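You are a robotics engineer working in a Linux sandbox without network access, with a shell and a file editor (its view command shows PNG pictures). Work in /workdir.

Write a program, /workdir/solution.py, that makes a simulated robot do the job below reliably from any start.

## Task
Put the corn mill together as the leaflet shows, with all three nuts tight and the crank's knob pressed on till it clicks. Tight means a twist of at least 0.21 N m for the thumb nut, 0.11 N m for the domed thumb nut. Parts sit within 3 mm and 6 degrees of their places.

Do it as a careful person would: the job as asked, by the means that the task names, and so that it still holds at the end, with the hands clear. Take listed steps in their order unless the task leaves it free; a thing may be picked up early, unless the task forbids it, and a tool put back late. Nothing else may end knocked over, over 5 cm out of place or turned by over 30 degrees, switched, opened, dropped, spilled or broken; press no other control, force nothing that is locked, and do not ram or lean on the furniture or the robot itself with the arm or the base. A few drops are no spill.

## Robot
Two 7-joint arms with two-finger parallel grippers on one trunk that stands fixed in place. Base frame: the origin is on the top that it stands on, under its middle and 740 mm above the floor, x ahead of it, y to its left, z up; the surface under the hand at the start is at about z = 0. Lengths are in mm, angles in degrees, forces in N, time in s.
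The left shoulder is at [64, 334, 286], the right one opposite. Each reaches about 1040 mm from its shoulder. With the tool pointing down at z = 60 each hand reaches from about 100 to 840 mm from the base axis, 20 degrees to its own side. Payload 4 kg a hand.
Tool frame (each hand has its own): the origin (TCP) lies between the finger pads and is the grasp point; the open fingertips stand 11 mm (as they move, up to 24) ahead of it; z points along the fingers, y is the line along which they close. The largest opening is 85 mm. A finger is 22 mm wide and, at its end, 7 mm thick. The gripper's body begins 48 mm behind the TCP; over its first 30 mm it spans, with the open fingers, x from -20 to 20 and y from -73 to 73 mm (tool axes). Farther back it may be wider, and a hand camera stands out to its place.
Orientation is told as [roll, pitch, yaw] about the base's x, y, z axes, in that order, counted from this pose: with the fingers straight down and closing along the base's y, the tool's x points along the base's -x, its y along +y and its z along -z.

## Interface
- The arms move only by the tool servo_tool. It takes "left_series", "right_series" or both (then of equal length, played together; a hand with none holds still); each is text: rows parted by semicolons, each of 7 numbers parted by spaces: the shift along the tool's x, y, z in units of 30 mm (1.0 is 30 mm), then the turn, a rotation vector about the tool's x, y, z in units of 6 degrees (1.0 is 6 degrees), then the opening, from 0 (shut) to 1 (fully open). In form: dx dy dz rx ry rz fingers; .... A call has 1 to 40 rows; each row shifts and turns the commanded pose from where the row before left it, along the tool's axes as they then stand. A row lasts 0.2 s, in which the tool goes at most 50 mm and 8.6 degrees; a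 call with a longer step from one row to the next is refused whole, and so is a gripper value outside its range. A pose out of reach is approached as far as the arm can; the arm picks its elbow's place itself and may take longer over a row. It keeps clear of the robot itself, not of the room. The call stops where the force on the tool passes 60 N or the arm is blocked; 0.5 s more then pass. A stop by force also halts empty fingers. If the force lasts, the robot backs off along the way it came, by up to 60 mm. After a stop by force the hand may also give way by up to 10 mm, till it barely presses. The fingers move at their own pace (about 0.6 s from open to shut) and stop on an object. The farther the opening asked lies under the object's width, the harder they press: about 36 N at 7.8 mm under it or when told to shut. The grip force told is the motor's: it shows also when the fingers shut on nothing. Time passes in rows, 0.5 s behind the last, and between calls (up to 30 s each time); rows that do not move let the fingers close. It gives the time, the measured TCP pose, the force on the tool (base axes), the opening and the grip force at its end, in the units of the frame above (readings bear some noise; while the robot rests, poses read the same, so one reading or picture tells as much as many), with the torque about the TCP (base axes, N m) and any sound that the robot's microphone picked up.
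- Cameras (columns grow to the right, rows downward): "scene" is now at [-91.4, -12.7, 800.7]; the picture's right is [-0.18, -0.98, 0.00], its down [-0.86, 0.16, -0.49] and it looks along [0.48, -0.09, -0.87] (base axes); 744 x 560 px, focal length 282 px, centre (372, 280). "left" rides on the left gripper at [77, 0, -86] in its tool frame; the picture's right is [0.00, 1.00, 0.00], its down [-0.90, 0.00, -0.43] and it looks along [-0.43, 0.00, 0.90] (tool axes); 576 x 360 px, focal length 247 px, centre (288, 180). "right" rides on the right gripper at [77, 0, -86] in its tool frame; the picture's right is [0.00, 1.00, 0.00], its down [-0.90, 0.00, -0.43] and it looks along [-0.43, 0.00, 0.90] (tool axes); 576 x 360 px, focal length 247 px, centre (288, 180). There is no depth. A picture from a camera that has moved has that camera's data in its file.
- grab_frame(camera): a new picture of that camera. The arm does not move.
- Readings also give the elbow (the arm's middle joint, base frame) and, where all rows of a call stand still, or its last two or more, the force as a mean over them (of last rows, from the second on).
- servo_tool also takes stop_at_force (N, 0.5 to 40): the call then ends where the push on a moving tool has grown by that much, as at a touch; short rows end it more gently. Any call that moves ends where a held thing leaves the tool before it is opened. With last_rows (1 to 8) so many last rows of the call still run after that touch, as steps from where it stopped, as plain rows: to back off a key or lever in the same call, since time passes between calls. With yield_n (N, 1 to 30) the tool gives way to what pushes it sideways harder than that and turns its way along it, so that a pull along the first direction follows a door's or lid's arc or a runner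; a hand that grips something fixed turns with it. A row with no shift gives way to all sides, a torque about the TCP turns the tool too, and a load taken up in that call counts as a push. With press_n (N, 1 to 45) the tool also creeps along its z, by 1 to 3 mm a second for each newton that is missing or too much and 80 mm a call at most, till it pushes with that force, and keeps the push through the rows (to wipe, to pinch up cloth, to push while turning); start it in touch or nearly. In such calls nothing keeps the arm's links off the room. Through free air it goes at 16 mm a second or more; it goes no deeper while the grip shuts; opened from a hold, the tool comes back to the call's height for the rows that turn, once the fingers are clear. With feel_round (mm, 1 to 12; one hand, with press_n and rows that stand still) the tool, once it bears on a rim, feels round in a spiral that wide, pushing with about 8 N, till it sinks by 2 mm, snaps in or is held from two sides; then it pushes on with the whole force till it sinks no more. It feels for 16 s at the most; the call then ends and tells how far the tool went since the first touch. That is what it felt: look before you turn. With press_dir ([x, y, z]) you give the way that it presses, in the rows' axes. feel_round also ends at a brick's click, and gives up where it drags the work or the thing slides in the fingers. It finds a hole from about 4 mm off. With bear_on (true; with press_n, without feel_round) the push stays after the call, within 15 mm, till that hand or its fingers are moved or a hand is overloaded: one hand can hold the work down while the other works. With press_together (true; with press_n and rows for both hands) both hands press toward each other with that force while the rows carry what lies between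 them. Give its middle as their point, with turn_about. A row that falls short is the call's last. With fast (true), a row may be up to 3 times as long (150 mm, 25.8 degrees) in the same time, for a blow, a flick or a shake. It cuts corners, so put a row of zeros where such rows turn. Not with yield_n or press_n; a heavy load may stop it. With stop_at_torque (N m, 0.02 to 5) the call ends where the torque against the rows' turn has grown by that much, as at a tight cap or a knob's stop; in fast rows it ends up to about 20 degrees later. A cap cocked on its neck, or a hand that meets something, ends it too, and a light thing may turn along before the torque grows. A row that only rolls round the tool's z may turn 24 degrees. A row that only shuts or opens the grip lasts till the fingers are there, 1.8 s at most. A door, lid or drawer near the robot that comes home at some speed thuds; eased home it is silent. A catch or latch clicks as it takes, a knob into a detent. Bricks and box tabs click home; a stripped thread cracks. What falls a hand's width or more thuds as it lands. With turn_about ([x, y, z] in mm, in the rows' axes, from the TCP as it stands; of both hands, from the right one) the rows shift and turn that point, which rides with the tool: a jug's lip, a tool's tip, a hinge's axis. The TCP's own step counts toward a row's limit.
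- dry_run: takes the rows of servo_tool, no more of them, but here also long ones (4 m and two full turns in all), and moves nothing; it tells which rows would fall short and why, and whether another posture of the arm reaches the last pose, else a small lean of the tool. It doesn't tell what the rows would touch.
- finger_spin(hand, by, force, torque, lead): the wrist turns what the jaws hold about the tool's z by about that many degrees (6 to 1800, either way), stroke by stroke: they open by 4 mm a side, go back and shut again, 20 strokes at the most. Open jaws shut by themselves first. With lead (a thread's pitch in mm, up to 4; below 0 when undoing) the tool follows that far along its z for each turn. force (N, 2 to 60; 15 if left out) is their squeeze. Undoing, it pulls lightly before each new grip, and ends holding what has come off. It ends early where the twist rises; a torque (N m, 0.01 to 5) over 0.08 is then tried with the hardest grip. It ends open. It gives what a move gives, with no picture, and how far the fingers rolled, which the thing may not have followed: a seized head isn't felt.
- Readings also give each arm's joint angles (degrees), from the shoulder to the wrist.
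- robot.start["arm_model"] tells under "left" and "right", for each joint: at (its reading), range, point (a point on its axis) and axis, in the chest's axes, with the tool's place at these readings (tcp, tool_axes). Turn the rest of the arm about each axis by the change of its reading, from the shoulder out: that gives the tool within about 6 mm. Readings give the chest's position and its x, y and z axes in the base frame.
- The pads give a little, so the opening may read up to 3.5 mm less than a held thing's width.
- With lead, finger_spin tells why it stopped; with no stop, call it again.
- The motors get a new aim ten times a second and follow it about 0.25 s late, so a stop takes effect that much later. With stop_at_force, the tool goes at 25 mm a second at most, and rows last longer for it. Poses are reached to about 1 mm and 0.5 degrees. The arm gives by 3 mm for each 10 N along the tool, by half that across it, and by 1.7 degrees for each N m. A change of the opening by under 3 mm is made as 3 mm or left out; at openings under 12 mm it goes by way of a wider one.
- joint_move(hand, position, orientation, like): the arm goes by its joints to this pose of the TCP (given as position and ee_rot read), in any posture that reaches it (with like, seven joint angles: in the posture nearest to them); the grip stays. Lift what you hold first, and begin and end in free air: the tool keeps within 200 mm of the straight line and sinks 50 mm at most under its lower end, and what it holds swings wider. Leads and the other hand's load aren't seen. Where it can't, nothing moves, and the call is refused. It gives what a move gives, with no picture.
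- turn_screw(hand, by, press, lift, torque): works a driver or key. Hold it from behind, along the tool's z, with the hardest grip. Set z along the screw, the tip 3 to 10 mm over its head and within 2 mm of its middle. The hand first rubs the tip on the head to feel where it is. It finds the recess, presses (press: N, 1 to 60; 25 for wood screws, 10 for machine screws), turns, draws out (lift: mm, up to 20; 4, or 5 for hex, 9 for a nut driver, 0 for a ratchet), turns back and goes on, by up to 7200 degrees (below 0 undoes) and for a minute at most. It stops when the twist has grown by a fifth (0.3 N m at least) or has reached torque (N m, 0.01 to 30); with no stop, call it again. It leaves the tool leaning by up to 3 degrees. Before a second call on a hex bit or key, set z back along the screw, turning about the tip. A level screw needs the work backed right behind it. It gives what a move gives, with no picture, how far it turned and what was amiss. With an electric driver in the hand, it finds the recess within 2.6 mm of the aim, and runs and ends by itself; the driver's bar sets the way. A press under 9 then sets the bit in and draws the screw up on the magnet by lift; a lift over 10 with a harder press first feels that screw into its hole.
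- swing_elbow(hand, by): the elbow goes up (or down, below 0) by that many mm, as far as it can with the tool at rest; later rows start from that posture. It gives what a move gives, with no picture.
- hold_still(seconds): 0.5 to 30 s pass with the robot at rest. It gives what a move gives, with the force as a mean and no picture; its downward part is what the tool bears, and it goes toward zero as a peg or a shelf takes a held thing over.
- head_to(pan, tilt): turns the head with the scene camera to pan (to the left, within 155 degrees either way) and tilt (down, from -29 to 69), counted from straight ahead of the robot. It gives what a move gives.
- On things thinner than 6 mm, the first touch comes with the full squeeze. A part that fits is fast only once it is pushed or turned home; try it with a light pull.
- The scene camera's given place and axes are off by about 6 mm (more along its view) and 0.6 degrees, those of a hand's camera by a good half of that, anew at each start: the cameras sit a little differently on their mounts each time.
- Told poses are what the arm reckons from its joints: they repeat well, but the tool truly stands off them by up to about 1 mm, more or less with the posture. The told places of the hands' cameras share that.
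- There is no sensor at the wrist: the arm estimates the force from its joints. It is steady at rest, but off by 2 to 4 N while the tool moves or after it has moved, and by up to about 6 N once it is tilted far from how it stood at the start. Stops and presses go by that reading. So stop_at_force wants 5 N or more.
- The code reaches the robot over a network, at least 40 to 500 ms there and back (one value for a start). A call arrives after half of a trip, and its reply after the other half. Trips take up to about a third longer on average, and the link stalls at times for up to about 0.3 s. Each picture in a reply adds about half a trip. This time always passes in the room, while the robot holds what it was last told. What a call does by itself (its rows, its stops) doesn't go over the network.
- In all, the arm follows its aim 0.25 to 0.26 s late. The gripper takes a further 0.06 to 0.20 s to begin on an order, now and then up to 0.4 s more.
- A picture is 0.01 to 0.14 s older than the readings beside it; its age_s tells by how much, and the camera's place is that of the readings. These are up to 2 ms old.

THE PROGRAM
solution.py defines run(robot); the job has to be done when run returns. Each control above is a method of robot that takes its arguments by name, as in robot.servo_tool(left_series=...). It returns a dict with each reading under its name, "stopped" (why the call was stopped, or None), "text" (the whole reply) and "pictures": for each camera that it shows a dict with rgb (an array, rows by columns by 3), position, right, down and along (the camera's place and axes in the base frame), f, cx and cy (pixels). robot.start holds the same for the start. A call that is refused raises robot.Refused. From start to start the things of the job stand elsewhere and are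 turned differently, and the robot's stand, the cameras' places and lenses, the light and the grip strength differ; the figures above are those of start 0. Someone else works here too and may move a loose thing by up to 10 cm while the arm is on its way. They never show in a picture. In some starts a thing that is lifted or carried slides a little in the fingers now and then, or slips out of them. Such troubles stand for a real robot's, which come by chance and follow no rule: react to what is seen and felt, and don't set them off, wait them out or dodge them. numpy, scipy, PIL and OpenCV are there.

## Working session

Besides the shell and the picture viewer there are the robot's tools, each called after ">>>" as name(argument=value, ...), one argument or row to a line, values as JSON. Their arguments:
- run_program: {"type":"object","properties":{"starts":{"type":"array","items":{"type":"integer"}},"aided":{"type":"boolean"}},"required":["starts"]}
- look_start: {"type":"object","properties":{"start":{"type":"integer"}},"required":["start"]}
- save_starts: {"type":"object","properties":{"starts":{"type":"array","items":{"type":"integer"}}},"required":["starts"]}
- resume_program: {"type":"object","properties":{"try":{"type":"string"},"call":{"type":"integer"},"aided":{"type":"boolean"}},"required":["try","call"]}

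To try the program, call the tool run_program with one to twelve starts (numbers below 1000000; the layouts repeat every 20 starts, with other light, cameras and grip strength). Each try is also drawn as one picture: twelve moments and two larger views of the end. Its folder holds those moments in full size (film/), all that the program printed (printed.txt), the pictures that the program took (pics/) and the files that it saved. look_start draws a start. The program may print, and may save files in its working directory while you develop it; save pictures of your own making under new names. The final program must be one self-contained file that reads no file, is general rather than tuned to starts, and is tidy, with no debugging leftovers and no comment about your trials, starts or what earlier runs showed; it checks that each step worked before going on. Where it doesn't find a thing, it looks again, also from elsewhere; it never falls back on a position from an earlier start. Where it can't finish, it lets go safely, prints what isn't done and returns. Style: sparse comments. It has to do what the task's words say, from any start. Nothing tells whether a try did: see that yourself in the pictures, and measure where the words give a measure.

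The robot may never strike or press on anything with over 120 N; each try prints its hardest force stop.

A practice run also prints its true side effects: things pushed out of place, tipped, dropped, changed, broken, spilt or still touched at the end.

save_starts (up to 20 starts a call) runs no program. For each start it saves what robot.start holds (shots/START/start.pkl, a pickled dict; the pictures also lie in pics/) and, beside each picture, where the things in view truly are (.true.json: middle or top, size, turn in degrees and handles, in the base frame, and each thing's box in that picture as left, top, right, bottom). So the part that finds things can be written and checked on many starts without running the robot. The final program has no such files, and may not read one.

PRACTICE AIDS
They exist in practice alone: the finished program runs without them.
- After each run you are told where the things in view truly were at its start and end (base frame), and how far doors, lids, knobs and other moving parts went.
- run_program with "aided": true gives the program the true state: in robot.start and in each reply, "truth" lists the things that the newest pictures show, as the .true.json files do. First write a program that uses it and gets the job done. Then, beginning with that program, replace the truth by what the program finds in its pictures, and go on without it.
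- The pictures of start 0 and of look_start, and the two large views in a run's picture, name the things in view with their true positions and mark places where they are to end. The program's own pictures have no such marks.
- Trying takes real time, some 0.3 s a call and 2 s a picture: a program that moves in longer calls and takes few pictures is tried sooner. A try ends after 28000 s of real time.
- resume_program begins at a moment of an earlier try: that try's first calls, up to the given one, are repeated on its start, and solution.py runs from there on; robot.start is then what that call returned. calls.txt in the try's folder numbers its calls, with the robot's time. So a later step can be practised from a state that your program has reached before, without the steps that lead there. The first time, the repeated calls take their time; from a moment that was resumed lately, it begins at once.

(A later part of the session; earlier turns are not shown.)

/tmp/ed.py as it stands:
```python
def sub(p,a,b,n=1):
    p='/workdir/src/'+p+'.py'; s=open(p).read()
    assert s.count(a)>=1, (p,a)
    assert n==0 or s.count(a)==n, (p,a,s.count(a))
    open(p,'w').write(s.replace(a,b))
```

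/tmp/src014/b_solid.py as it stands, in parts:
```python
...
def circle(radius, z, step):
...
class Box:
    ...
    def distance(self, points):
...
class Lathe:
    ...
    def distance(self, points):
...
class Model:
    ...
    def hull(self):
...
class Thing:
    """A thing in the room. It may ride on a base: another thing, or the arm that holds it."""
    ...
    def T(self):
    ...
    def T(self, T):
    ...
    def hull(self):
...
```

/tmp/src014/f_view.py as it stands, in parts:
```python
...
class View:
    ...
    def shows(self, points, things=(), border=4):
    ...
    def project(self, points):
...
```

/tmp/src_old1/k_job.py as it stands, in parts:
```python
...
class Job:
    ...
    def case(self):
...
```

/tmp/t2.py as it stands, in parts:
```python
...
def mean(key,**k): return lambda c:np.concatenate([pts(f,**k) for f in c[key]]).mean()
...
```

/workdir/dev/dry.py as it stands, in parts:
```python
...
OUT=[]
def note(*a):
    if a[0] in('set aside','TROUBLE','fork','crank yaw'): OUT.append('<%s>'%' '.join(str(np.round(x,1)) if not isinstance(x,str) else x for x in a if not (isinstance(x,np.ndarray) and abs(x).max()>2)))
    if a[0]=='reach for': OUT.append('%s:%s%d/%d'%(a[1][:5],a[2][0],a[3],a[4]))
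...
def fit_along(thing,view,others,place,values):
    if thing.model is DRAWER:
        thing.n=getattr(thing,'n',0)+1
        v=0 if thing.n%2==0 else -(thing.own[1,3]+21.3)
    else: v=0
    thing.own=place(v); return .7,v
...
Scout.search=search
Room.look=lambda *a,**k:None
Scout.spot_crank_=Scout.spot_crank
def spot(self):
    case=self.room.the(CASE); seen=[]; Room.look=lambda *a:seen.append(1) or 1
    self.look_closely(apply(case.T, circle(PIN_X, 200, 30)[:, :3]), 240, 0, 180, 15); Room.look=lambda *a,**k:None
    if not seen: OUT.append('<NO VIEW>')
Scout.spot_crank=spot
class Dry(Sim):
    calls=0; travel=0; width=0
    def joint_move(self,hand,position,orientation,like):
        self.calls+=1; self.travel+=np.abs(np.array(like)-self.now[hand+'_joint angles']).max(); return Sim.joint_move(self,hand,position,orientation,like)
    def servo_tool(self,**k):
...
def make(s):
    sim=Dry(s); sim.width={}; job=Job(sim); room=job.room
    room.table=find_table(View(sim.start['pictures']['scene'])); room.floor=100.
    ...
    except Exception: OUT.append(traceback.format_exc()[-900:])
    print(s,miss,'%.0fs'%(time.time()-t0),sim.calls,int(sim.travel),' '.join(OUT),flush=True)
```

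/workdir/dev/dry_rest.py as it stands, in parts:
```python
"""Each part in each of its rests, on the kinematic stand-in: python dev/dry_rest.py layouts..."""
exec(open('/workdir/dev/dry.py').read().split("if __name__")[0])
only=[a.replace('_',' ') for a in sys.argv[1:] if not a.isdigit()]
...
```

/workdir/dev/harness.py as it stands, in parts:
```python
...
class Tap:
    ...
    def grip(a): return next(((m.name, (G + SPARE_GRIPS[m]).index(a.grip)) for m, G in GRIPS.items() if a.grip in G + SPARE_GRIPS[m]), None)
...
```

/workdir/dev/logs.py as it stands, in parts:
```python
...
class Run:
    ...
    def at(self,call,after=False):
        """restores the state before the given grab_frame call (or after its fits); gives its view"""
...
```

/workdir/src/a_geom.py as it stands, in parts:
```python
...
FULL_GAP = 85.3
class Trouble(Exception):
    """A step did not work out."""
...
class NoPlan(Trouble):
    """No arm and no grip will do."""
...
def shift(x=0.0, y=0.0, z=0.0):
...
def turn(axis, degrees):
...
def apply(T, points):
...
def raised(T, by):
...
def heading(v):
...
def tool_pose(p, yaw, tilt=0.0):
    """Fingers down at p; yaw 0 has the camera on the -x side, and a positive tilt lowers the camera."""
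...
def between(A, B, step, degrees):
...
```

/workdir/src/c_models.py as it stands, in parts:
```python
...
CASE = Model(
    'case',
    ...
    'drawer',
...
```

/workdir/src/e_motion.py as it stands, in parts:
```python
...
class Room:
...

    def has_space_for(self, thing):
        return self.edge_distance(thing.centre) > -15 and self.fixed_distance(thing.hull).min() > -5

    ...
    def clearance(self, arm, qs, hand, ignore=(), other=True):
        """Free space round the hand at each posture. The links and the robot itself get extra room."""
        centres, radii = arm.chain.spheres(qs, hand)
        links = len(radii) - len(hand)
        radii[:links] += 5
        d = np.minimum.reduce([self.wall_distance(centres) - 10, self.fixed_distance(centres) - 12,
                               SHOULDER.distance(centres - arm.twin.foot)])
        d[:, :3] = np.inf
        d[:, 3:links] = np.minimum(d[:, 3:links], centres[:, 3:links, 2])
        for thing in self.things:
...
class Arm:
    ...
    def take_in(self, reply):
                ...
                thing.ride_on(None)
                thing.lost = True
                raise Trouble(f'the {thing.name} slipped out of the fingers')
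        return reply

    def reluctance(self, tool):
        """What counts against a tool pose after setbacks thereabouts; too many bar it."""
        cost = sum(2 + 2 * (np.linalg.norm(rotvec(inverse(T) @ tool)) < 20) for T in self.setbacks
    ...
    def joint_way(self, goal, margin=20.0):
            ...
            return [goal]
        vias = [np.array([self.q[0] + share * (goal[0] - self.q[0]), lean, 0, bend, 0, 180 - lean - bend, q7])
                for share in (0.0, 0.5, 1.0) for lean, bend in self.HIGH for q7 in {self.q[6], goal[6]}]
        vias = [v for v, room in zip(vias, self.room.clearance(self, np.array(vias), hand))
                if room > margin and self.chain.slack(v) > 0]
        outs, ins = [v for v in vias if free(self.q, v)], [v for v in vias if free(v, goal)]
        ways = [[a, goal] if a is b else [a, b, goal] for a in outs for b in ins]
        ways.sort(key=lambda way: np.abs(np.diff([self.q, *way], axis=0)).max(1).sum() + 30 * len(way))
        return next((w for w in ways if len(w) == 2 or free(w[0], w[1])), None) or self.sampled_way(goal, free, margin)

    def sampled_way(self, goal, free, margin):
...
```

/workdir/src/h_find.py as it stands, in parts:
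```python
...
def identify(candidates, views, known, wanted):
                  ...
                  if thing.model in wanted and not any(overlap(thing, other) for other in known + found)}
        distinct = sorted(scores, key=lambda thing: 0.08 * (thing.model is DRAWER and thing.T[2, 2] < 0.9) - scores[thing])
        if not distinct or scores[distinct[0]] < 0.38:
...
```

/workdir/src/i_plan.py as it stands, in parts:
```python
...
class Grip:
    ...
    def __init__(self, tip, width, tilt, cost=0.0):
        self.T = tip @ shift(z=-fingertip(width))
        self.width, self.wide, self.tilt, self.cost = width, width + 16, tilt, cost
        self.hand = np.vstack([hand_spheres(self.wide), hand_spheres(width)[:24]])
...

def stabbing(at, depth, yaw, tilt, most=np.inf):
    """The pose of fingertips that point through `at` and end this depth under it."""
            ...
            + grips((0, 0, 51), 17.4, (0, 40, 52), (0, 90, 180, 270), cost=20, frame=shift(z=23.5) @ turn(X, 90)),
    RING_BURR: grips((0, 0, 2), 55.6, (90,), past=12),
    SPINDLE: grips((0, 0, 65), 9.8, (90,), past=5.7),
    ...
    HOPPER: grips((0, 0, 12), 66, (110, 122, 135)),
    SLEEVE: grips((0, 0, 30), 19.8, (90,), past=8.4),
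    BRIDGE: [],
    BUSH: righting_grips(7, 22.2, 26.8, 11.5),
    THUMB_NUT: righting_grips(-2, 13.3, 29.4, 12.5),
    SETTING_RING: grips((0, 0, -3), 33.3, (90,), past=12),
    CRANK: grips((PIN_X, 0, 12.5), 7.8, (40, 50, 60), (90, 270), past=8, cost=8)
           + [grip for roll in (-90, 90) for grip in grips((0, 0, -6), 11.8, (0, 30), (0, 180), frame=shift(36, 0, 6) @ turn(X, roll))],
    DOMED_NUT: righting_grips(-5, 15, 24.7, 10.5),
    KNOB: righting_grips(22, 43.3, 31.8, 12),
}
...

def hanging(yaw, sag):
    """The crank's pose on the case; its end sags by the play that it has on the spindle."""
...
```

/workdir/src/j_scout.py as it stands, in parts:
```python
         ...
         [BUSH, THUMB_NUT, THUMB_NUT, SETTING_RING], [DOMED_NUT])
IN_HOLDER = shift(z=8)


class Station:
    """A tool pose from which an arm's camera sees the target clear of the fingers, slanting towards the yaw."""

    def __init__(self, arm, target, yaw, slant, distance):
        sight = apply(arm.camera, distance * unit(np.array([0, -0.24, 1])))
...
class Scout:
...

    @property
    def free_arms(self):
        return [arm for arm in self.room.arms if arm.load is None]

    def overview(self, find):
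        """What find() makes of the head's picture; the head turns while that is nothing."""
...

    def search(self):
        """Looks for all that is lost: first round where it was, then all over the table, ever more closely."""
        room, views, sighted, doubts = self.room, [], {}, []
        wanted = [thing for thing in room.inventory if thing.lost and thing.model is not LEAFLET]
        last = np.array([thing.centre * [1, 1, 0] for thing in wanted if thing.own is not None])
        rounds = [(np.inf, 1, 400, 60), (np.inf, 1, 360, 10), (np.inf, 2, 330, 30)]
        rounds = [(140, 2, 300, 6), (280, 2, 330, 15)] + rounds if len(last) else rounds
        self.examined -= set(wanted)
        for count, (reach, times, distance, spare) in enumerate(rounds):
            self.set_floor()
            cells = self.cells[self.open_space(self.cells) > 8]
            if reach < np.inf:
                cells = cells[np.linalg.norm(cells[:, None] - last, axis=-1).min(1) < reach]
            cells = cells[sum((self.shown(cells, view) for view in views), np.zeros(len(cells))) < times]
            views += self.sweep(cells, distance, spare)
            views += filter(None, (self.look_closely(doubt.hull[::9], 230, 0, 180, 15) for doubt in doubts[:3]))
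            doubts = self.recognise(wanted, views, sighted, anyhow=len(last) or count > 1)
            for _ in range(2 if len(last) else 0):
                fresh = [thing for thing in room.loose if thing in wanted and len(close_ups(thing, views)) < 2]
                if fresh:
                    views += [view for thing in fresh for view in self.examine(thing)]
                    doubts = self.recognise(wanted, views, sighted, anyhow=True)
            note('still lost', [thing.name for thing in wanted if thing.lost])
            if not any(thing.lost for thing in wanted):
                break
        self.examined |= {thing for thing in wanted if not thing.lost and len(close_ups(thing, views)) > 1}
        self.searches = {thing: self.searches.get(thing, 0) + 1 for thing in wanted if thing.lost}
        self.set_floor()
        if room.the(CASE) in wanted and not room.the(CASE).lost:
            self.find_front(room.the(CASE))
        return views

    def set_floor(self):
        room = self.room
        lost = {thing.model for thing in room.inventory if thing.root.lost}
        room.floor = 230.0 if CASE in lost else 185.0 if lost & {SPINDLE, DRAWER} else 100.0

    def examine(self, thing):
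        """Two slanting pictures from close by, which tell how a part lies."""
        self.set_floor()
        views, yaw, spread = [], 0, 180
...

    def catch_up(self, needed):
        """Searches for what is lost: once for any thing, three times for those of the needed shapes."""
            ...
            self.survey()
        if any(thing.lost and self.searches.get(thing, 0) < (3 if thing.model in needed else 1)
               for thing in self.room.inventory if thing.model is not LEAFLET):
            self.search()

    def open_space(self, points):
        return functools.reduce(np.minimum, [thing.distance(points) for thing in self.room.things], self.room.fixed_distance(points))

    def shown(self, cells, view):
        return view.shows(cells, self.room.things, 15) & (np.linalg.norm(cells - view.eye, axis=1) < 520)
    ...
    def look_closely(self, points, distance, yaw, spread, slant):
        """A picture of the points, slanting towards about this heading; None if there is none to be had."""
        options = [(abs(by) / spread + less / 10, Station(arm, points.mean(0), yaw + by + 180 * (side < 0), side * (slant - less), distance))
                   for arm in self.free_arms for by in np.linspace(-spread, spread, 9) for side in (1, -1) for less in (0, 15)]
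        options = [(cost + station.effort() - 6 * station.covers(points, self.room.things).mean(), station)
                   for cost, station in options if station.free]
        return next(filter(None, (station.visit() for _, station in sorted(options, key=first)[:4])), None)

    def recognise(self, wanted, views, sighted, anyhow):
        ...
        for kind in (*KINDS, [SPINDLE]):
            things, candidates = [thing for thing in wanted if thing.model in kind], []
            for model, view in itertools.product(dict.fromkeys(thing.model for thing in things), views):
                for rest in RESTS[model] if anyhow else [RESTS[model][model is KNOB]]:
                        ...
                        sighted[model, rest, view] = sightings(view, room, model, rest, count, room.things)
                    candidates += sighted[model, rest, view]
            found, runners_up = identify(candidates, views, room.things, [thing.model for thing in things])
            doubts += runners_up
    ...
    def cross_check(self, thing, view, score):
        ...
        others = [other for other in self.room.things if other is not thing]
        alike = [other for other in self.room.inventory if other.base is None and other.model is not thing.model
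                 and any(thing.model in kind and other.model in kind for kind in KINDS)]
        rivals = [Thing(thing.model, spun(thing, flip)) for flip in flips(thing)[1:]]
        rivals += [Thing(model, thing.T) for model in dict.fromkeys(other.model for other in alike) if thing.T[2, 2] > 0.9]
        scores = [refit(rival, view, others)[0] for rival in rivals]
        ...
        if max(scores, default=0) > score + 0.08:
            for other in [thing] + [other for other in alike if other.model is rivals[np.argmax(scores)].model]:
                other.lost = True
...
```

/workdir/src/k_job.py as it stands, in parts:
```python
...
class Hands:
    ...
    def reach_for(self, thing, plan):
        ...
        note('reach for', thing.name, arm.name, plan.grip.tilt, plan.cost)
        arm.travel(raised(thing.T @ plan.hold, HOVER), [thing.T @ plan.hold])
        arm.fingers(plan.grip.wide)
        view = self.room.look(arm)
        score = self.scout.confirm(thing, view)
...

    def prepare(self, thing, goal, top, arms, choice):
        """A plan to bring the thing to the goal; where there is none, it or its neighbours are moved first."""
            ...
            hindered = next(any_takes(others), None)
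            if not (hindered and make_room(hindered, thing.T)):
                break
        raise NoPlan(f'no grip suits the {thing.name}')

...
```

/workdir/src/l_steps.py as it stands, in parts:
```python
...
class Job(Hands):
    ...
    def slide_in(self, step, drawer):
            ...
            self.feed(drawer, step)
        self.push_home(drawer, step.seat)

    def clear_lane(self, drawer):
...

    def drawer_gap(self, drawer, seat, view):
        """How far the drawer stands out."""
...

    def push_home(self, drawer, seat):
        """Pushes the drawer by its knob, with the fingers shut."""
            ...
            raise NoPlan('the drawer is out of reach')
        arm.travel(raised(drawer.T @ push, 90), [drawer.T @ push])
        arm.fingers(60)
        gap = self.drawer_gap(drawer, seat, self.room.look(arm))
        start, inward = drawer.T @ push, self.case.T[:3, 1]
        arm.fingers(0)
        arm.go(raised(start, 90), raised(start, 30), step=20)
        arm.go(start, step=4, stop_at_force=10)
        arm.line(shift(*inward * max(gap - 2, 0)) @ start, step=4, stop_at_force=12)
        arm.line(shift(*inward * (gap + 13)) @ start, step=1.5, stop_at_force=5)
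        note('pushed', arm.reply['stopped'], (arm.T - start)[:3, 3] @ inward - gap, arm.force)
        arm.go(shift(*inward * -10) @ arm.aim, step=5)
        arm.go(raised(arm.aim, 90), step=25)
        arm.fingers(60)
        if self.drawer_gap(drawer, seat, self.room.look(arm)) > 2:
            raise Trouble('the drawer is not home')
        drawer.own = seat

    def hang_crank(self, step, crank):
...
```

```bash
cd /workdir && export OMP_NUM_THREADS=1 OPENBLAS_NUM_THREADS=1 && cat > /tmp/t1.py <<'E'
exec(open('/workdir/dev/slides.py').read().split("if __name__")[0])
def note(*a): pass
def bare(x,v,room,known):
    v.masks=v.masks or colour_masks(v,room); m=np.max(list(v.masks.values()),0)
    top=x.hull[x.distance(x.hull+3*Z)>2.5]; top=top[v.shows(top,known)]
    if not len(top): return 0
    u,w=np.rint(v.project(top)).astype(int).T
    return np.mean(m[w,u]<40)
part=int(sys.argv[1]); data=pickle.load(open('/workdir/dev/feats%d.pkl'%part,'rb')); R=None
for d in data:
    g=d['g']; t=g['t']
    if R is None or R.dir.split('/')[-1]!=g['run']: R=Run(g['run'])
    model=globals()[NAMES[t['name']]]; views=[R.at(c) for c in g['close'][:2]]; known=[R.room.inventory[i] for i in d['known']]
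    C=sorted(d['C'],key=lambda c:-c['ev'])[:4]
    B=[np.mean([bare(Thing(model,c['T']),v,R.room,known) for v in views]) for c in C]
    if B and (B[0]>.12 or t['name'] in('crank','spindle') and t['tilt']>10): print(g['run'][4:],t['name'],t['tilt'],np.array(B),[round(np.linalg.norm((c['centre']-t['centre'])[:2])) for c in C])
E
(python /tmp/t1.py 0 > /tmp/o0.txt 2>&1 & python /tmp/t1.py 1 > /tmp/o1.txt 2>&1; wait); cat /tmp/o0.txt /tmp/o1.txt
```

```text
start11 crank 0 [0.34 0.4  0.49 0.53] [1, 0, 6, 7]
start11 cone burr 106 [0.17 0.28 0.42 0.5 ] [0, 3, 2, 6]
start11 sleeve 0 [0.15] [0]
start11 bridge 0 [0.2  0.48] [1, 23]
start17 crank 91 [0.21 0.21 0.24 0.26] [1, 21, 21, 1]
start17 crank 0 [0.25 0.32 0.44 0.46] [1, 1, 16, 21]
start17 spindle 92 [0.04 0.08 0.2  0.2 ] [1, 1, 23, 22]
start19 crank 0 [0.26 0.24 0.43 0.45] [1, 0, 4, 19]
start19 crank 167 [0.2  0.31 0.41 0.45] [1, 6, 9, 7]
start4 crank 0 [0.23 0.32 0.38 0.37] [1, 0, 5, 16]
start4 crank 0 [0.3  0.34 0.4  0.35] [1, 1, 7, 7]
start4 bridge 180 [0.15 0.61 0.63 0.6 ] [0, 10, 28, 10]
start6 crank 0 [0.2  0.22 0.36 0.36] [1, 1, 4, 16]
start6 crank 0 [0.21 0.27 0.52 0.47] [1, 1, 11, 9]
start6 spindle 92 [0.16 0.14 0.12 1.  ] [2, 13, 11, 23]
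start6 spindle 92 [0.03 0.18] [1, 13]
start6 spindle 92 [0.04 0.2  0.3  0.41] [0, 3, 10, 13]
start10 crank 0 [0.34 0.41 0.54 0.55] [0, 0, 14, 8]
start12 crank 91 [0.12 0.06 0.14 0.14] [19, 1, 2, 19]
start12 crank 91 [0.   0.08 0.08 0.08] [1, 21, 1, 21]
start12 spindle 92 [0.02 0.12 0.14 0.32] [1, 1, 9, 29]
start16 crank 0 [0.22 0.28 0.27 0.41] [0, 1, 7, 16]
start16 thumb nut 180 [0.13 0.   0.02 0.15] [0, 3, 1, 3]
start3 bridge 0 [0.16 0.16 0.18 0.33] [1, 26, 20, 13]
start3 setting ring 0 [0.13 0.12 0.12 0.  ] [0, 26, 26, 15]
start3 crank 0 [0.2  0.26 0.49 0.36] [1, 1, 4, 13]
```

```bash
cd /workdir && export OMP_NUM_THREADS=1 OPENBLAS_NUM_THREADS=1 && python - <<'E'
exec(open('/tmp/ed.py').read())
s=open('src/j_scout.py').read()
a=s.index("    def search(self):"); b=s.index("    def set_floor(self):")
new='''    def search(self):
        """Looks for all that is lost: first round where it was, then all over the table, ever more closely."""
        room, views, sighted, doubts, wanted = self.room, [], {}, [], self.missing
        last = {thing: thing.centre * [1, 1, 0] for thing in wanted if thing.own is not None}
        rounds = [(140, 2, 300, 6), (280, 2, 330, 15)] if last else []
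        rounds += [(np.inf, 1, 400, 60), (np.inf, 1, 360, 10), (np.inf, 2, 330, 30)]
        for count, (reach, times, distance, spare) in enumerate(rounds):
            self.set_floor()
            cells = self.cells[self.open_space(self.cells) > 8]
            if reach < np.inf:
                cells = cells[np.linalg.norm(cells[:, None] - list(last.values()), axis=-1).min(1) < reach]
            cells = cells[sum((self.shown(cells, view) for view in views), np.zeros(len(cells))) < times]
            for view in self.sweep(cells, distance, spare):
                views.append(view)
                if last:  # a falling part may have knocked others away
                    self.glance(view)
            for thing in self.missing:
                if thing not in wanted:
                    wanted.append(thing)
                    last[thing] = thing.centre * [1, 1, 0]
            unsure = doubts[:3]
            for _ in range(3):
                views += [view for thing in unsure for view in self.examine(thing, wanted, sighted)]
                doubts = self.recognise(wanted, views, sighted, anyhow=bool(last) or count > 1)
                unsure = [thing for thing in room.loose if thing in wanted and len(close_ups(thing, views)) < 2
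                          and (thing in last or thing.T[2, 2] < 0.99 and thing.model is not KNOB)]
                if not unsure:
                    break
            note('still lost', [thing.name for thing in wanted if thing.lost])
            if not self.missing:
                break
        self.examined -= set(wanted)
        self.examined |= {thing for thing in wanted if not thing.lost and len(close_ups(thing, views)) > 1}
        self.searches = {thing: self.searches.get(thing, 0) + 1 for thing in self.missing}
        self.set_floor()
        if room.the(CASE) in wanted and not room.the(CASE).lost:
            self.find_front(room.the(CASE))
        return views

'''
s=s[:a]+new+s[b:]
a=s.index("    def examine(self, thing):"); b=s.index("    def catch_up(self")
new='''    def examine(self, thing, wanted, sighted):
        """Takes two slanting pictures from close by, which tell what lies there and how."""
        self.set_floor()
        views, yaw, spread = [], heading(thing.T[:, 2]), 180 if abs(thing.T[2, 2]) > 0.9 else 40
        for _ in range(2):
            view = self.look_closely(thing.hull[::9], 220, yaw, spread, 45)
            if view:
                views.append(view)
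                yaw, spread = heading(thing.centre - view.eye) + 180, 110
        others = [other for other in self.room.things if other.root not in wanted]
        for model in {other.model for other in wanted if alike(other.model, thing.model)} if views else ():
            sighted[model, views[0]] = [near for rest in RESTS[model] for near in poses_near(thing.centre, model, rest, views, others)
                                        if self.room.has_space_for(near)]
        return views

'''
s=s[:a]+new+s[b:]
open('src/j_scout.py','w').write(s)
sub('j_scout',"""        if any(thing.lost and self.searches.get(thing, 0) < (3 if thing.model in needed else 1)
               for thing in self.room.inventory if thing.model is not LEAFLET):
""","""        if any(self.searches.get(thing, 0) < (3 if thing.model in needed else 1) for thing in self.missing):
""")
sub('j_scout',"""    def overview(self, find):""","""    @property
    def missing(self):
        return [thing for thing in self.room.inventory if thing.lost and thing.model is not LEAFLET]

    def overview(self, find):""")
sub('j_scout',"""IN_HOLDER = shift(z=8)

""","""IN_HOLDER = shift(z=8)


def alike(model, other):
    return model is other or any(model in kind and other in kind for kind in KINDS)

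""")
sub('j_scout',"""            things, candidates = [thing for thing in wanted if thing.model in kind], []
""","""            things = [thing for thing in wanted if thing.model in kind]
""")
sub('j_scout',"""                    candidates += sighted[model, rest, view]
""","""            candidates = [seen for some in sighted.values() for seen in some if seen.model in kind]
""")
sub('j_scout',"""        alike = [other for other in self.room.inventory if other.base is None and other.model is not thing.model
                 and any(thing.model in kind and other.model in kind for kind in KINDS)]
""","""        kin = [other for other in self.room.inventory
               if other.base is None and other.model is not thing.model and alike(other.model, thing.model)]
""")
sub('j_scout',"dict.fromkeys(other.model for other in alike)","dict.fromkeys(other.model for other in kin)")
sub('j_scout',"[other for other in alike if other.model is rivals","[other for other in kin if other.model is rivals")
sub('j_scout',"""        options = [(abs(by) / spread + less / 10, Station(arm, points.mean(0), yaw + by + 180 * (side < 0), side * (slant - less), distance))
                   for arm in self.free_arms for by in np.linspace(-spread, spread, 9) for side in (1, -1) for less in (0, 15)]
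        options = [(cost + station.effort() - 6 * station.covers(points, self.room.things).mean(), station)
                   for cost, station in options if station.free]
        return next(""","""        options = []
        for arm, by, side in itertools.product(self.free_arms, np.linspace(-spread, spread, 9), (1, -1)):
            for less, more in (0, 0), (15, 0), (15, 110):
                station = Station(arm, points.mean(0), yaw + by + 180 * (side < 0), side * (slant - less), distance + more)
                if station.free:
                    shown = station.covers(points, self.room.things).mean()
                    options.append((abs(by) / spread + less / 10 + more / 40 + station.effort() - 6 * shown, station))
        return next(""")
sub('h_find',"distinct = sorted(scores, key=lambda thing: 0.08 * (thing.model is DRAWER and thing.T[2, 2] < 0.9) - scores[thing])","distinct = sorted(scores, key=scores.get, reverse=True)")
E
grep -n "def same_place" -A4 src/h_find.py
```

```text
205:def same_place(thing, other):
206-    return thing.distance(other.hull).max() < 1.5 and (
207-        np.abs(thing.T - other.T)[:3, 0 if thing.model.period == 360 else 2].max() < 0.1)
208-
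209-
```

```bash
cd /workdir && export OMP_NUM_THREADS=1 OPENBLAS_NUM_THREADS=1 && python - <<'E'
exec(open('/tmp/ed.py').read())
# margins
sub('e_motion',"""        \"\"\"Free space round the hand at each posture. The links and the robot itself get extra room.\"\"\"
        centres, radii = arm.chain.spheres(qs, hand)
        links = len(radii) - len(hand)
        radii[:links] += 5
        d = np.minimum.reduce([self.wall_distance(centres) - 10, self.fixed_distance(centres) - 12,
                               SHOULDER.distance(centres - arm.twin.foot)])
        d[:, :3] = np.inf
""","""        \"\"\"Free space round the arm at each posture. Walls get a margin, unless the first ignored thing is as near.\"\"\"
        centres, radii = arm.chain.spheres(qs, hand)
        links = len(radii) - len(hand)
        radii[:links] += 5
        d = SHOULDER.distance(centres - arm.twin.foot)
        for distance in self.wall_distance, self.fixed_distance:
            margins = np.full(len(radii), 11.0)
            if ignore:
                margins[links:] = np.minimum(11, distance(ignore[0].hull).min() - 4 + np.maximum(-hand[:, 2], 0) / 8)
            d = np.minimum(d, distance(centres) - margins)
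        d[:, :3] = np.inf
""")
# low vias
sub('e_motion',"""        vias = [np.array([self.q[0] + share * (goal[0] - self.q[0]), lean, 0, bend, 0, 180 - lean - bend, q7])
                for share in (0.0, 0.5, 1.0) for lean, bend in self.HIGH for q7 in {self.q[6], goal[6]}]
        vias = [v for v, room in zip(vias, self.room.clearance(self, np.array(vias), hand))
                if room > margin and self.chain.slack(v) > 0]
        outs, ins = [v for v in vias if free(self.q, v)], [v for v in vias if free(v, goal)]
        ways = [[a, goal] if a is b else [a, b, goal] for a in outs for b in ins]
        ways.sort(key=lambda way: np.abs(np.diff([self.q, *way], axis=0)).max(1).sum() + 30 * len(way))
        return next((w for w in ways if len(w) == 2 or free(w[0], w[1])), None) or self.sampled_way(goal, free, margin)
""","""        vias = [v for v in self.vias(goal) if v is not None and self.chain.slack(v) > 0]
        vias = [v for v, room in zip(vias, self.room.clearance(self, np.array(vias), hand)) if room > margin]
        outs, ins = [v for v in vias if free(self.q, v)], [v for v in vias if free(v, goal)]

        def cost(way):  # a load is carried low
            heights = self.chain.forward(way[:-1])[0][:, 2, 3] * (self.load is not None)
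            return np.abs(np.diff([self.q, *way], axis=0)).max(1).sum() + 30 * len(way) + (heights.max() + heights[0]) / 2
        ways = sorted(([a, goal] if a is b else [a, b, goal] for a in outs for b in ins), key=cost)
        return next((w for w in ways if len(w) == 2 or free(w[0], w[1])), None) or self.sampled_way(goal, free, margin)

    def vias(self, goal):
        \"\"\"Postures a little above the straight way to the goal, and drawn-in ones high over it.\"\"\"
        ends = self.chain.forward([self.q, goal])[0][:, 2, 3]
        for share in 0, 0.25, 0.5, 0.75, 1:
            q = self.q + share * (goal - self.q)
            T = self.chain.forward(q)[0]
            for z in ends.mean() + 10, ends.max() + 5, ends.max() + 50:
                yield self.chain.refine(raised(T, z - T[2, 3]), q)
            for (lean, bend), roll in itertools.product(self.HIGH, {self.q[6], goal[6]}) if share % 0.5 == 0 else ():
                yield np.array([q[0], lean, 0, bend, 0, 180 - lean - bend, roll])
""")
# grips
sub('i_plan',"""def stabbing(at,""","""def end_grips(length, *pasts):
    \"\"\"Grips on the two ends of a round part that has rolled up against something.\"\"\"
    return [grip for past in pasts for grip in grips((0, 0, -past), length, (0,), cost=20 - past,
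                                                     frame=shift(z=length / 2) @ turn(X, 90))]


def stabbing(at,""")
sub('i_plan',"self.width, self.wide, self.tilt, self.cost = width, width + 16, tilt, cost","self.width, self.wide, self.tilt, self.cost = width, min(width + 16, FULL_GAP), tilt, cost")
sub('i_plan',"RING_BURR: grips((0, 0, 2), 55.6, (90,), past=12),","RING_BURR: righting_grips(2, 17, 55.6, 12) + end_grips(25.8, -10),")
sub('i_plan',"SLEEVE: grips((0, 0, 30), 19.8, (90,), past=8.4),","SLEEVE: grips((0, 0, 30), 19.8, (90,), past=8.4) + end_grips(76, 2),")
sub('i_plan',"BUSH: righting_grips(7, 22.2, 26.8, 11.5),","BUSH: righting_grips(7, 22.2, 26.8, 11.5) + end_grips(23.6, 2),")
sub('i_plan',"THUMB_NUT: righting_grips(-2, 13.3, 29.4, 12.5),","THUMB_NUT: righting_grips(-2, 13.3, 29.4, 12.5) + end_grips(14.8, 5),")
sub('i_plan',"SETTING_RING: grips((0, 0, -3), 33.3, (90,), past=12),","SETTING_RING: grips((0, 0, -3), 33.3, (90,), past=12) + end_grips(15.6, 6),")
sub('i_plan',"DOMED_NUT: righting_grips(-5, 15, 24.7, 10.5),","DOMED_NUT: righting_grips(-5, 15, 24.7, 10.5) + end_grips(19, 4),")
sub('i_plan',"KNOB: righting_grips(22, 43.3, 31.8, 12),","KNOB: righting_grips(22, 43.3, 31.8, 12) + end_grips(44.8, 3),")
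sub('i_plan',"BRIDGE: [],","BRIDGE: [grip for x in (-75, 75) for grip in grips((x, 0, 2), 32, (0, 30), cost=20)],")
sub('i_plan','''def end_grips(length, *pasts):
    """Grips on the two ends of a round part that has rolled up against something."""
    return [grip for past in pasts for grip in grips((0, 0, -past), length, (0,), cost=20 - past,
                                                     frame=shift(z=length / 2) @ turn(X, 90))]
''','''def end_grips(length, past):
    """Grips on the two ends of a round part that has rolled up against something."""
    return grips((0, 0, -past), length, (0,), cost=25, frame=shift(z=length / 2) @ turn(X, 90))
''')
sub('i_plan',"""def hanging(yaw, sag):""","""def plan_drag(thing, arms):
    \"\"\"An arm, its pose with a fingertip on the thing, and a shift that draws the thing into the open or tips it upright.\"\"\"
    room, hull, hand = arms[0].room, thing.hull, hand_spheres(0)
    below = hull[np.linalg.norm((hull - hull.mean(0))[:, :2], axis=1) < 10]

    def space(points):
        return min(room.edge_distance(points).min(), room.open_space(points, thing).min(), 80)

    def worth(way):
        rolling = 0 if thing.T[2, 2] > 0.9 else abs(way @ thing.T[:3, 1]) - 2 * way @ thing.T[:3, 2]
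        return space(hull + way) - space(hull) + rolling
    ways = [way for way in circle(70, 0, 28)[:, :3] if len(below) and worth(way) > 15
            and all(space(hull + share * way) > min(space(hull), 5) - 0.5 for share in (0.2, 0.5, 1))]
    for way in sorted(ways, key=worth, reverse=True)[:4]:
        tools = [tool_pose([*hull.mean(0)[:2], below[:, 2].max()], yaw, tilt) @ shift(-11 * np.sign(tilt), 0, -fingertip(0))
                 for yaw in range(0, 360, 45) for tilt in (20, -20, 40, -40)]
        cost, arm, tool = min(((sum(strain(arm, T, HOVER, hand, [thing]) for T in (tool, shift(*way) @ tool)), arm, tool)
                               for arm in arms for tool in tools), key=first)
        if cost < np.inf:
            return arm, tool, way
    raise NoPlan(f'no grip suits the {thing.name}')


def hanging(yaw, sag):""")
sub('j_scout',"""    def open_space(self, points):
        return functools.reduce(np.minimum, [thing.distance(points) for thing in self.room.things], self.room.fixed_distance(points))

""","")
sub('j_scout',"self.open_space(self.cells)","room.open_space(self.cells)")
sub('e_motion',"""    def has_space_for(self, thing):""","""    def open_space(self, points, but=None):
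        return np.min([self.fixed_distance(points)] + [thing.distance(points) for thing in self.things if thing is not but], 0)

    def has_space_for(self, thing):""")
sub('k_job',"""            if not (hindered and make_room(hindered, thing.T)):
                break
""","""            if not (hindered and make_room(hindered, thing.T)):
                self.drag(thing)
""")
sub('k_job',"""    def prepare(self, thing, goal""","""    def drag(self, thing):
        arm, tool, way = plan_drag(thing, self.arms)
        note('drag', thing.name, arm.name, way)
        arm.fingers(0)
        arm.travel(raised(tool, HOVER), [tool, shift(*way) @ tool])
        arm.go(raised(tool, 15), step=8, stop_at_force=12)
        arm.line(raised(tool, -8), step=2, stop_at_force=5)
        arm.press(7, between(arm.aim, shift(*way) @ arm.aim, 3, 8))
        arm.go(raised(arm.aim, 20), step=5)
        arm.go(raised(arm.aim, HOVER - 20), step=25)
        self.look_again(thing)

    def look_again(self, thing):
        thing.lost = True
        self.scout.search()
        if thing.lost:
            raise Trouble(f'the {thing.name} has got away')

    def prepare(self, thing, goal""")
sub('k_job',"""                    thing.lost = True
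                    self.scout.search()
                if thing.lost:
                    raise Trouble(f'the {thing.name} has got away')
                return
""","""                    self.look_again(thing)
                return
""")
sub('k_job',"""        arm.travel(raised(thing.T @ plan.hold, HOVER), [thing.T @ plan.hold])
        arm.fingers(plan.grip.wide)
""","""        narrower = plan.grip.wide < arm.gap
        if narrower:
            arm.fingers(plan.grip.wide)
        arm.travel(raised(thing.T @ plan.hold, HOVER), [thing.T @ plan.hold])
        if not narrower:
            arm.fingers(plan.grip.wide)
""")
# drawer
sub('l_steps',"""        self.push_home(drawer, step.seat)
""","""        self.push_home(drawer, step.seat, self.drawer_gap(drawer, step.seat))
        if self.drawer_gap(drawer, step.seat) > 2:
            raise Trouble('the drawer is not home')
        drawer.own = step.seat
""")
s=open('src/l_steps.py').read()
a=s.index("    def drawer_gap(self"); b=s.index("    def push_home(self")
s=s[:a]+'''    def drawer_gap(self, drawer, seat):
        """Looks how far the drawer stands out."""
        front = apply(drawer.T, list(itertools.product((-45, 0, 45), (-65, -45), (25, 45))))
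        view = self.scout.look_closely(front, 250, heading(self.case.T[:3, 1]), 90, 25)
        if view:
            self.scout.confirm(self.case, view)
            score, _ = fit_along(drawer, view, self.room.things, lambda y: shift(y=-y) @ seat, np.arange(-1, 60, 1.5))
            note('drawer', (seat - drawer.own)[1, 3], score)
        return (seat - drawer.own)[1, 3]

'''+s[b:]
open('src/l_steps.py','w').write(s)
sub('l_steps',"def push_home(self, drawer, seat):","def push_home(self, drawer, seat, gap):")
sub('l_steps',"""        arm.travel(raised(drawer.T @ push, 90), [drawer.T @ push])
        arm.fingers(60)
        gap = self.drawer_gap(drawer, seat, self.room.look(arm))
        start, inward = drawer.T @ push, self.case.T[:3, 1]
        arm.fingers(0)
        arm.go(raised(start, 90), raised(start, 30), step=20)
""","""        start, inward = drawer.T @ push, self.case.T[:3, 1]
        arm.fingers(0)
        arm.travel(raised(start, 90), [start])
        arm.go(raised(start, 30), step=20)
""")
sub('l_steps',"""        arm.go(shift(*inward * -10) @ arm.aim, step=5)
        arm.go(raised(arm.aim, 90), step=25)
        arm.fingers(60)
        if self.drawer_gap(drawer, seat, self.room.look(arm)) > 2:
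            raise Trouble('the drawer is not home')
        drawer.own = seat
""","""        drawer.own = shift(y=min((arm.T - start)[:3, 3] @ inward - gap - 3, 0)) @ seat
        arm.go(shift(*inward * -10) @ arm.aim, step=5)
        arm.go(raised(arm.aim, 90), step=25)
""")
E
python - <<'E'
p='/workdir/dev/dry.py'; s=open(p).read()
s=s.replace("if a[0] in('set aside','TROUBLE','fork','crank yaw')","if a[0] in('set aside','TROUBLE','fork','crank yaw','drag')")
s=s.replace("""        thing.n=getattr(thing,'n',0)+1
        v=0 if thing.n%2==0 else -(thing.own[1,3]+21.3)
""","""        v=-(thing.own[1,3]+21.3)
""")
s=s.replace("Room.look=lambda *a,**k:None\nScout.spot_crank_","Room.look=lambda *a,**k:None\ngap_=Job.drawer_gap\ndef gap(self,*a):\n    seen=[]; Room.look=lambda *a:seen.append(1) or 1\n    r=gap_(self,*a); Room.look=lambda *a,**k:None\n    if not seen: OUT.append('<NO DRAWER VIEW>')\n    return r\nJob.drawer_gap=gap\nScout.spot_crank_")
s=s.replace("self.calls+=1; self.travel","self.calls+=1; self.high+=[position[2]]*any(a.load is not None and a.name==hand for a in self.job.arms); self.travel")
s=s.replace("sim.width={}; job=Job(sim);","sim.width={}; sim.high=[]; job=sim.job=Job(sim);")
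s=s.replace("int(sim.travel),","int(sim.travel),'high %d/%d'%(sum(z>330 for z in sim.high),len(sim.high)),")
open(p,'w').write(s)
E
(python dev/dry.py 0 1 2 > /tmp/o0.txt 2>&1 & python dev/dry.py 3 4 5 > /tmp/o1.txt 2>&1; wait); cat /tmp/o0.txt /tmp/o1.txt | cut -c1-600
```

```text
knob: no grip suits the knob
knob: no grip suits the knob
knob: no grip suits the knob
knob: no grip suits the knob
knob: no grip suits the knob
knob: no grip suits the knob
knob: no grip suits the knob
knob: no grip suits the knob
knob: no grip suits the knob
knob: no grip suits the knob
knob: no grip suits the knob
knob: no grip suits the knob
0 [] 129s 173 6152 high 1/28 <set aside hopper [0. 0. 1.]> hoppe:l0/1 drawe:r0/8 ring :l0/1 spind:l30/12 cone :l30/11 hoppe:l30/11 sleev:l0/1 sleev:l0/3 bridg:r0/2 bush:r30/15 <set aside thumb nut [0. 0. 1.]> thumb:r40/27 thumb:r0/2 <set aside thumb nut [0. 0. 1.]> thumb:r15/9 thumb:r0/1 setti:r45/18 <crank yaw 0> crank:l-15/10 <fork left 21.1 45> domed:r0/9 <drag knob right> <drag knob right> <drag knob right> <drag knob right> <drag knob right> <drag knob right> <TROUBLE no grip suits the knob> <drag knob right> <drag knob right> <drag knob right> <drag knob right> <drag knob right> <drag kn
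1 [] 57s 74 4223 high 1/31 drawe:r0/9 ring :l15/8 spind:l30/12 cone :l30/11 hoppe:r30/11 sleev:l0/1 sleev:r0/1 bridg:r0/1 bush:r15/9 thumb:l0/8 thumb:l0/4 setti:r0/3 <crank yaw 0> crank:r0/1 <fork left 27.7 45> <set aside domed nut [0. 0. 1.]> domed:r15/9 domed:r0/9 <set aside knob [0. 0. 1.]> knob:r-35/16 knob:r0/1
2 [] 45s 80 5054 high 1/32 <set aside thumb nut [0. 0. 1.]> thumb:l0/4 drawe:r20/24 ring :l45/23 spind:l0/10 cone :l30/11 hoppe:r-30/11 sleev:l0/1 sleev:l0/2 bridg:l0/2 bush:r0/4 <set aside thumb nut [0. 0. 1.]> thumb:r45/18 thumb:l0/10 thumb:l0/2 setti:l0/1 <crank yaw 0> crank:l0/6 <fork right 20.9 45> <set aside domed nut [0. 0. 1.]> domed:r40/22 domed:l0/1 <set aside knob [0. 0. 1.]> knob:r-45/18 knob:l0/2
3 [] 55s 79 5099 high 2/33 <set aside bush [0. 0. 1.]> bush:l0/1 drawe:r0/11 ring :l30/13 spind:l0/1 cone :l30/11 hoppe:r45/16 sleev:l0/1 sleev:l0/3 bridg:r0/1 bush:l0/6 thumb:l0/13 thumb:r0/1 setti:l-15/6 <crank yaw 0> crank:l0/4 <fork right 21.0 72> <set aside domed nut [0. 0. 1.]> domed:r0/1 domed:l0/8 <set aside knob [0. 0. 1.]> knob:l-65/28 knob:l0/1
4 [] 52s 79 4202 high 3/34 <set aside hopper [0. 0. 1.]> hoppe:r0/1 drawe:l20/17 ring :l0/1 spind:l30/14 cone :l30/11 hoppe:r30/11 sleev:l0/1 sleev:l0/3 bridg:r0/1 bush:l0/8 thumb:l0/2 thumb:l0/2 setti:r15/9 <crank yaw 0> crank:l0/1 <fork right 24.1 45> domed:l0/12 <set aside knob [0. 0. 1.]> knob:l45/11 knob:r0/3
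knob: no grip suits the knob
knob: no grip suits the knob
knob: no grip suits the knob
knob: no grip suits the knob
knob: no grip suits the knob
knob: no grip suits the knob
knob: no grip suits the knob
knob: no grip suits the knob
knob: no grip suits the knob
knob: no grip suits the knob
knob: no grip suits the knob
knob: no grip suits the knob
5 [] 111s 152 4068 high 3/28 drawe:r0/6 ring :l0/1 spind:l30/13 cone :l30/11 hoppe:l30/11 sleev:l0/4 sleev:l15/7 bridg:r0/3 bush:r15/7 thumb:r0/3 thumb:l0/6 setti:r15/7 <crank yaw 0> crank:r0/6 <fork left 31.6 45> <set aside domed nut [0. 0. 1.]> domed:r40/23 domed:r0/4 <drag knob right> <drag knob right> <drag knob right> <drag knob right> <drag knob right> <drag knob right> <TROUBLE no grip suits the knob> <drag knob right> <drag knob right> <drag knob right> <drag knob right> <drag knob right> <drag knob right> <TROUBLE no grip suits the knob> <drag knob right> <drag knob right> <drag knob 
```

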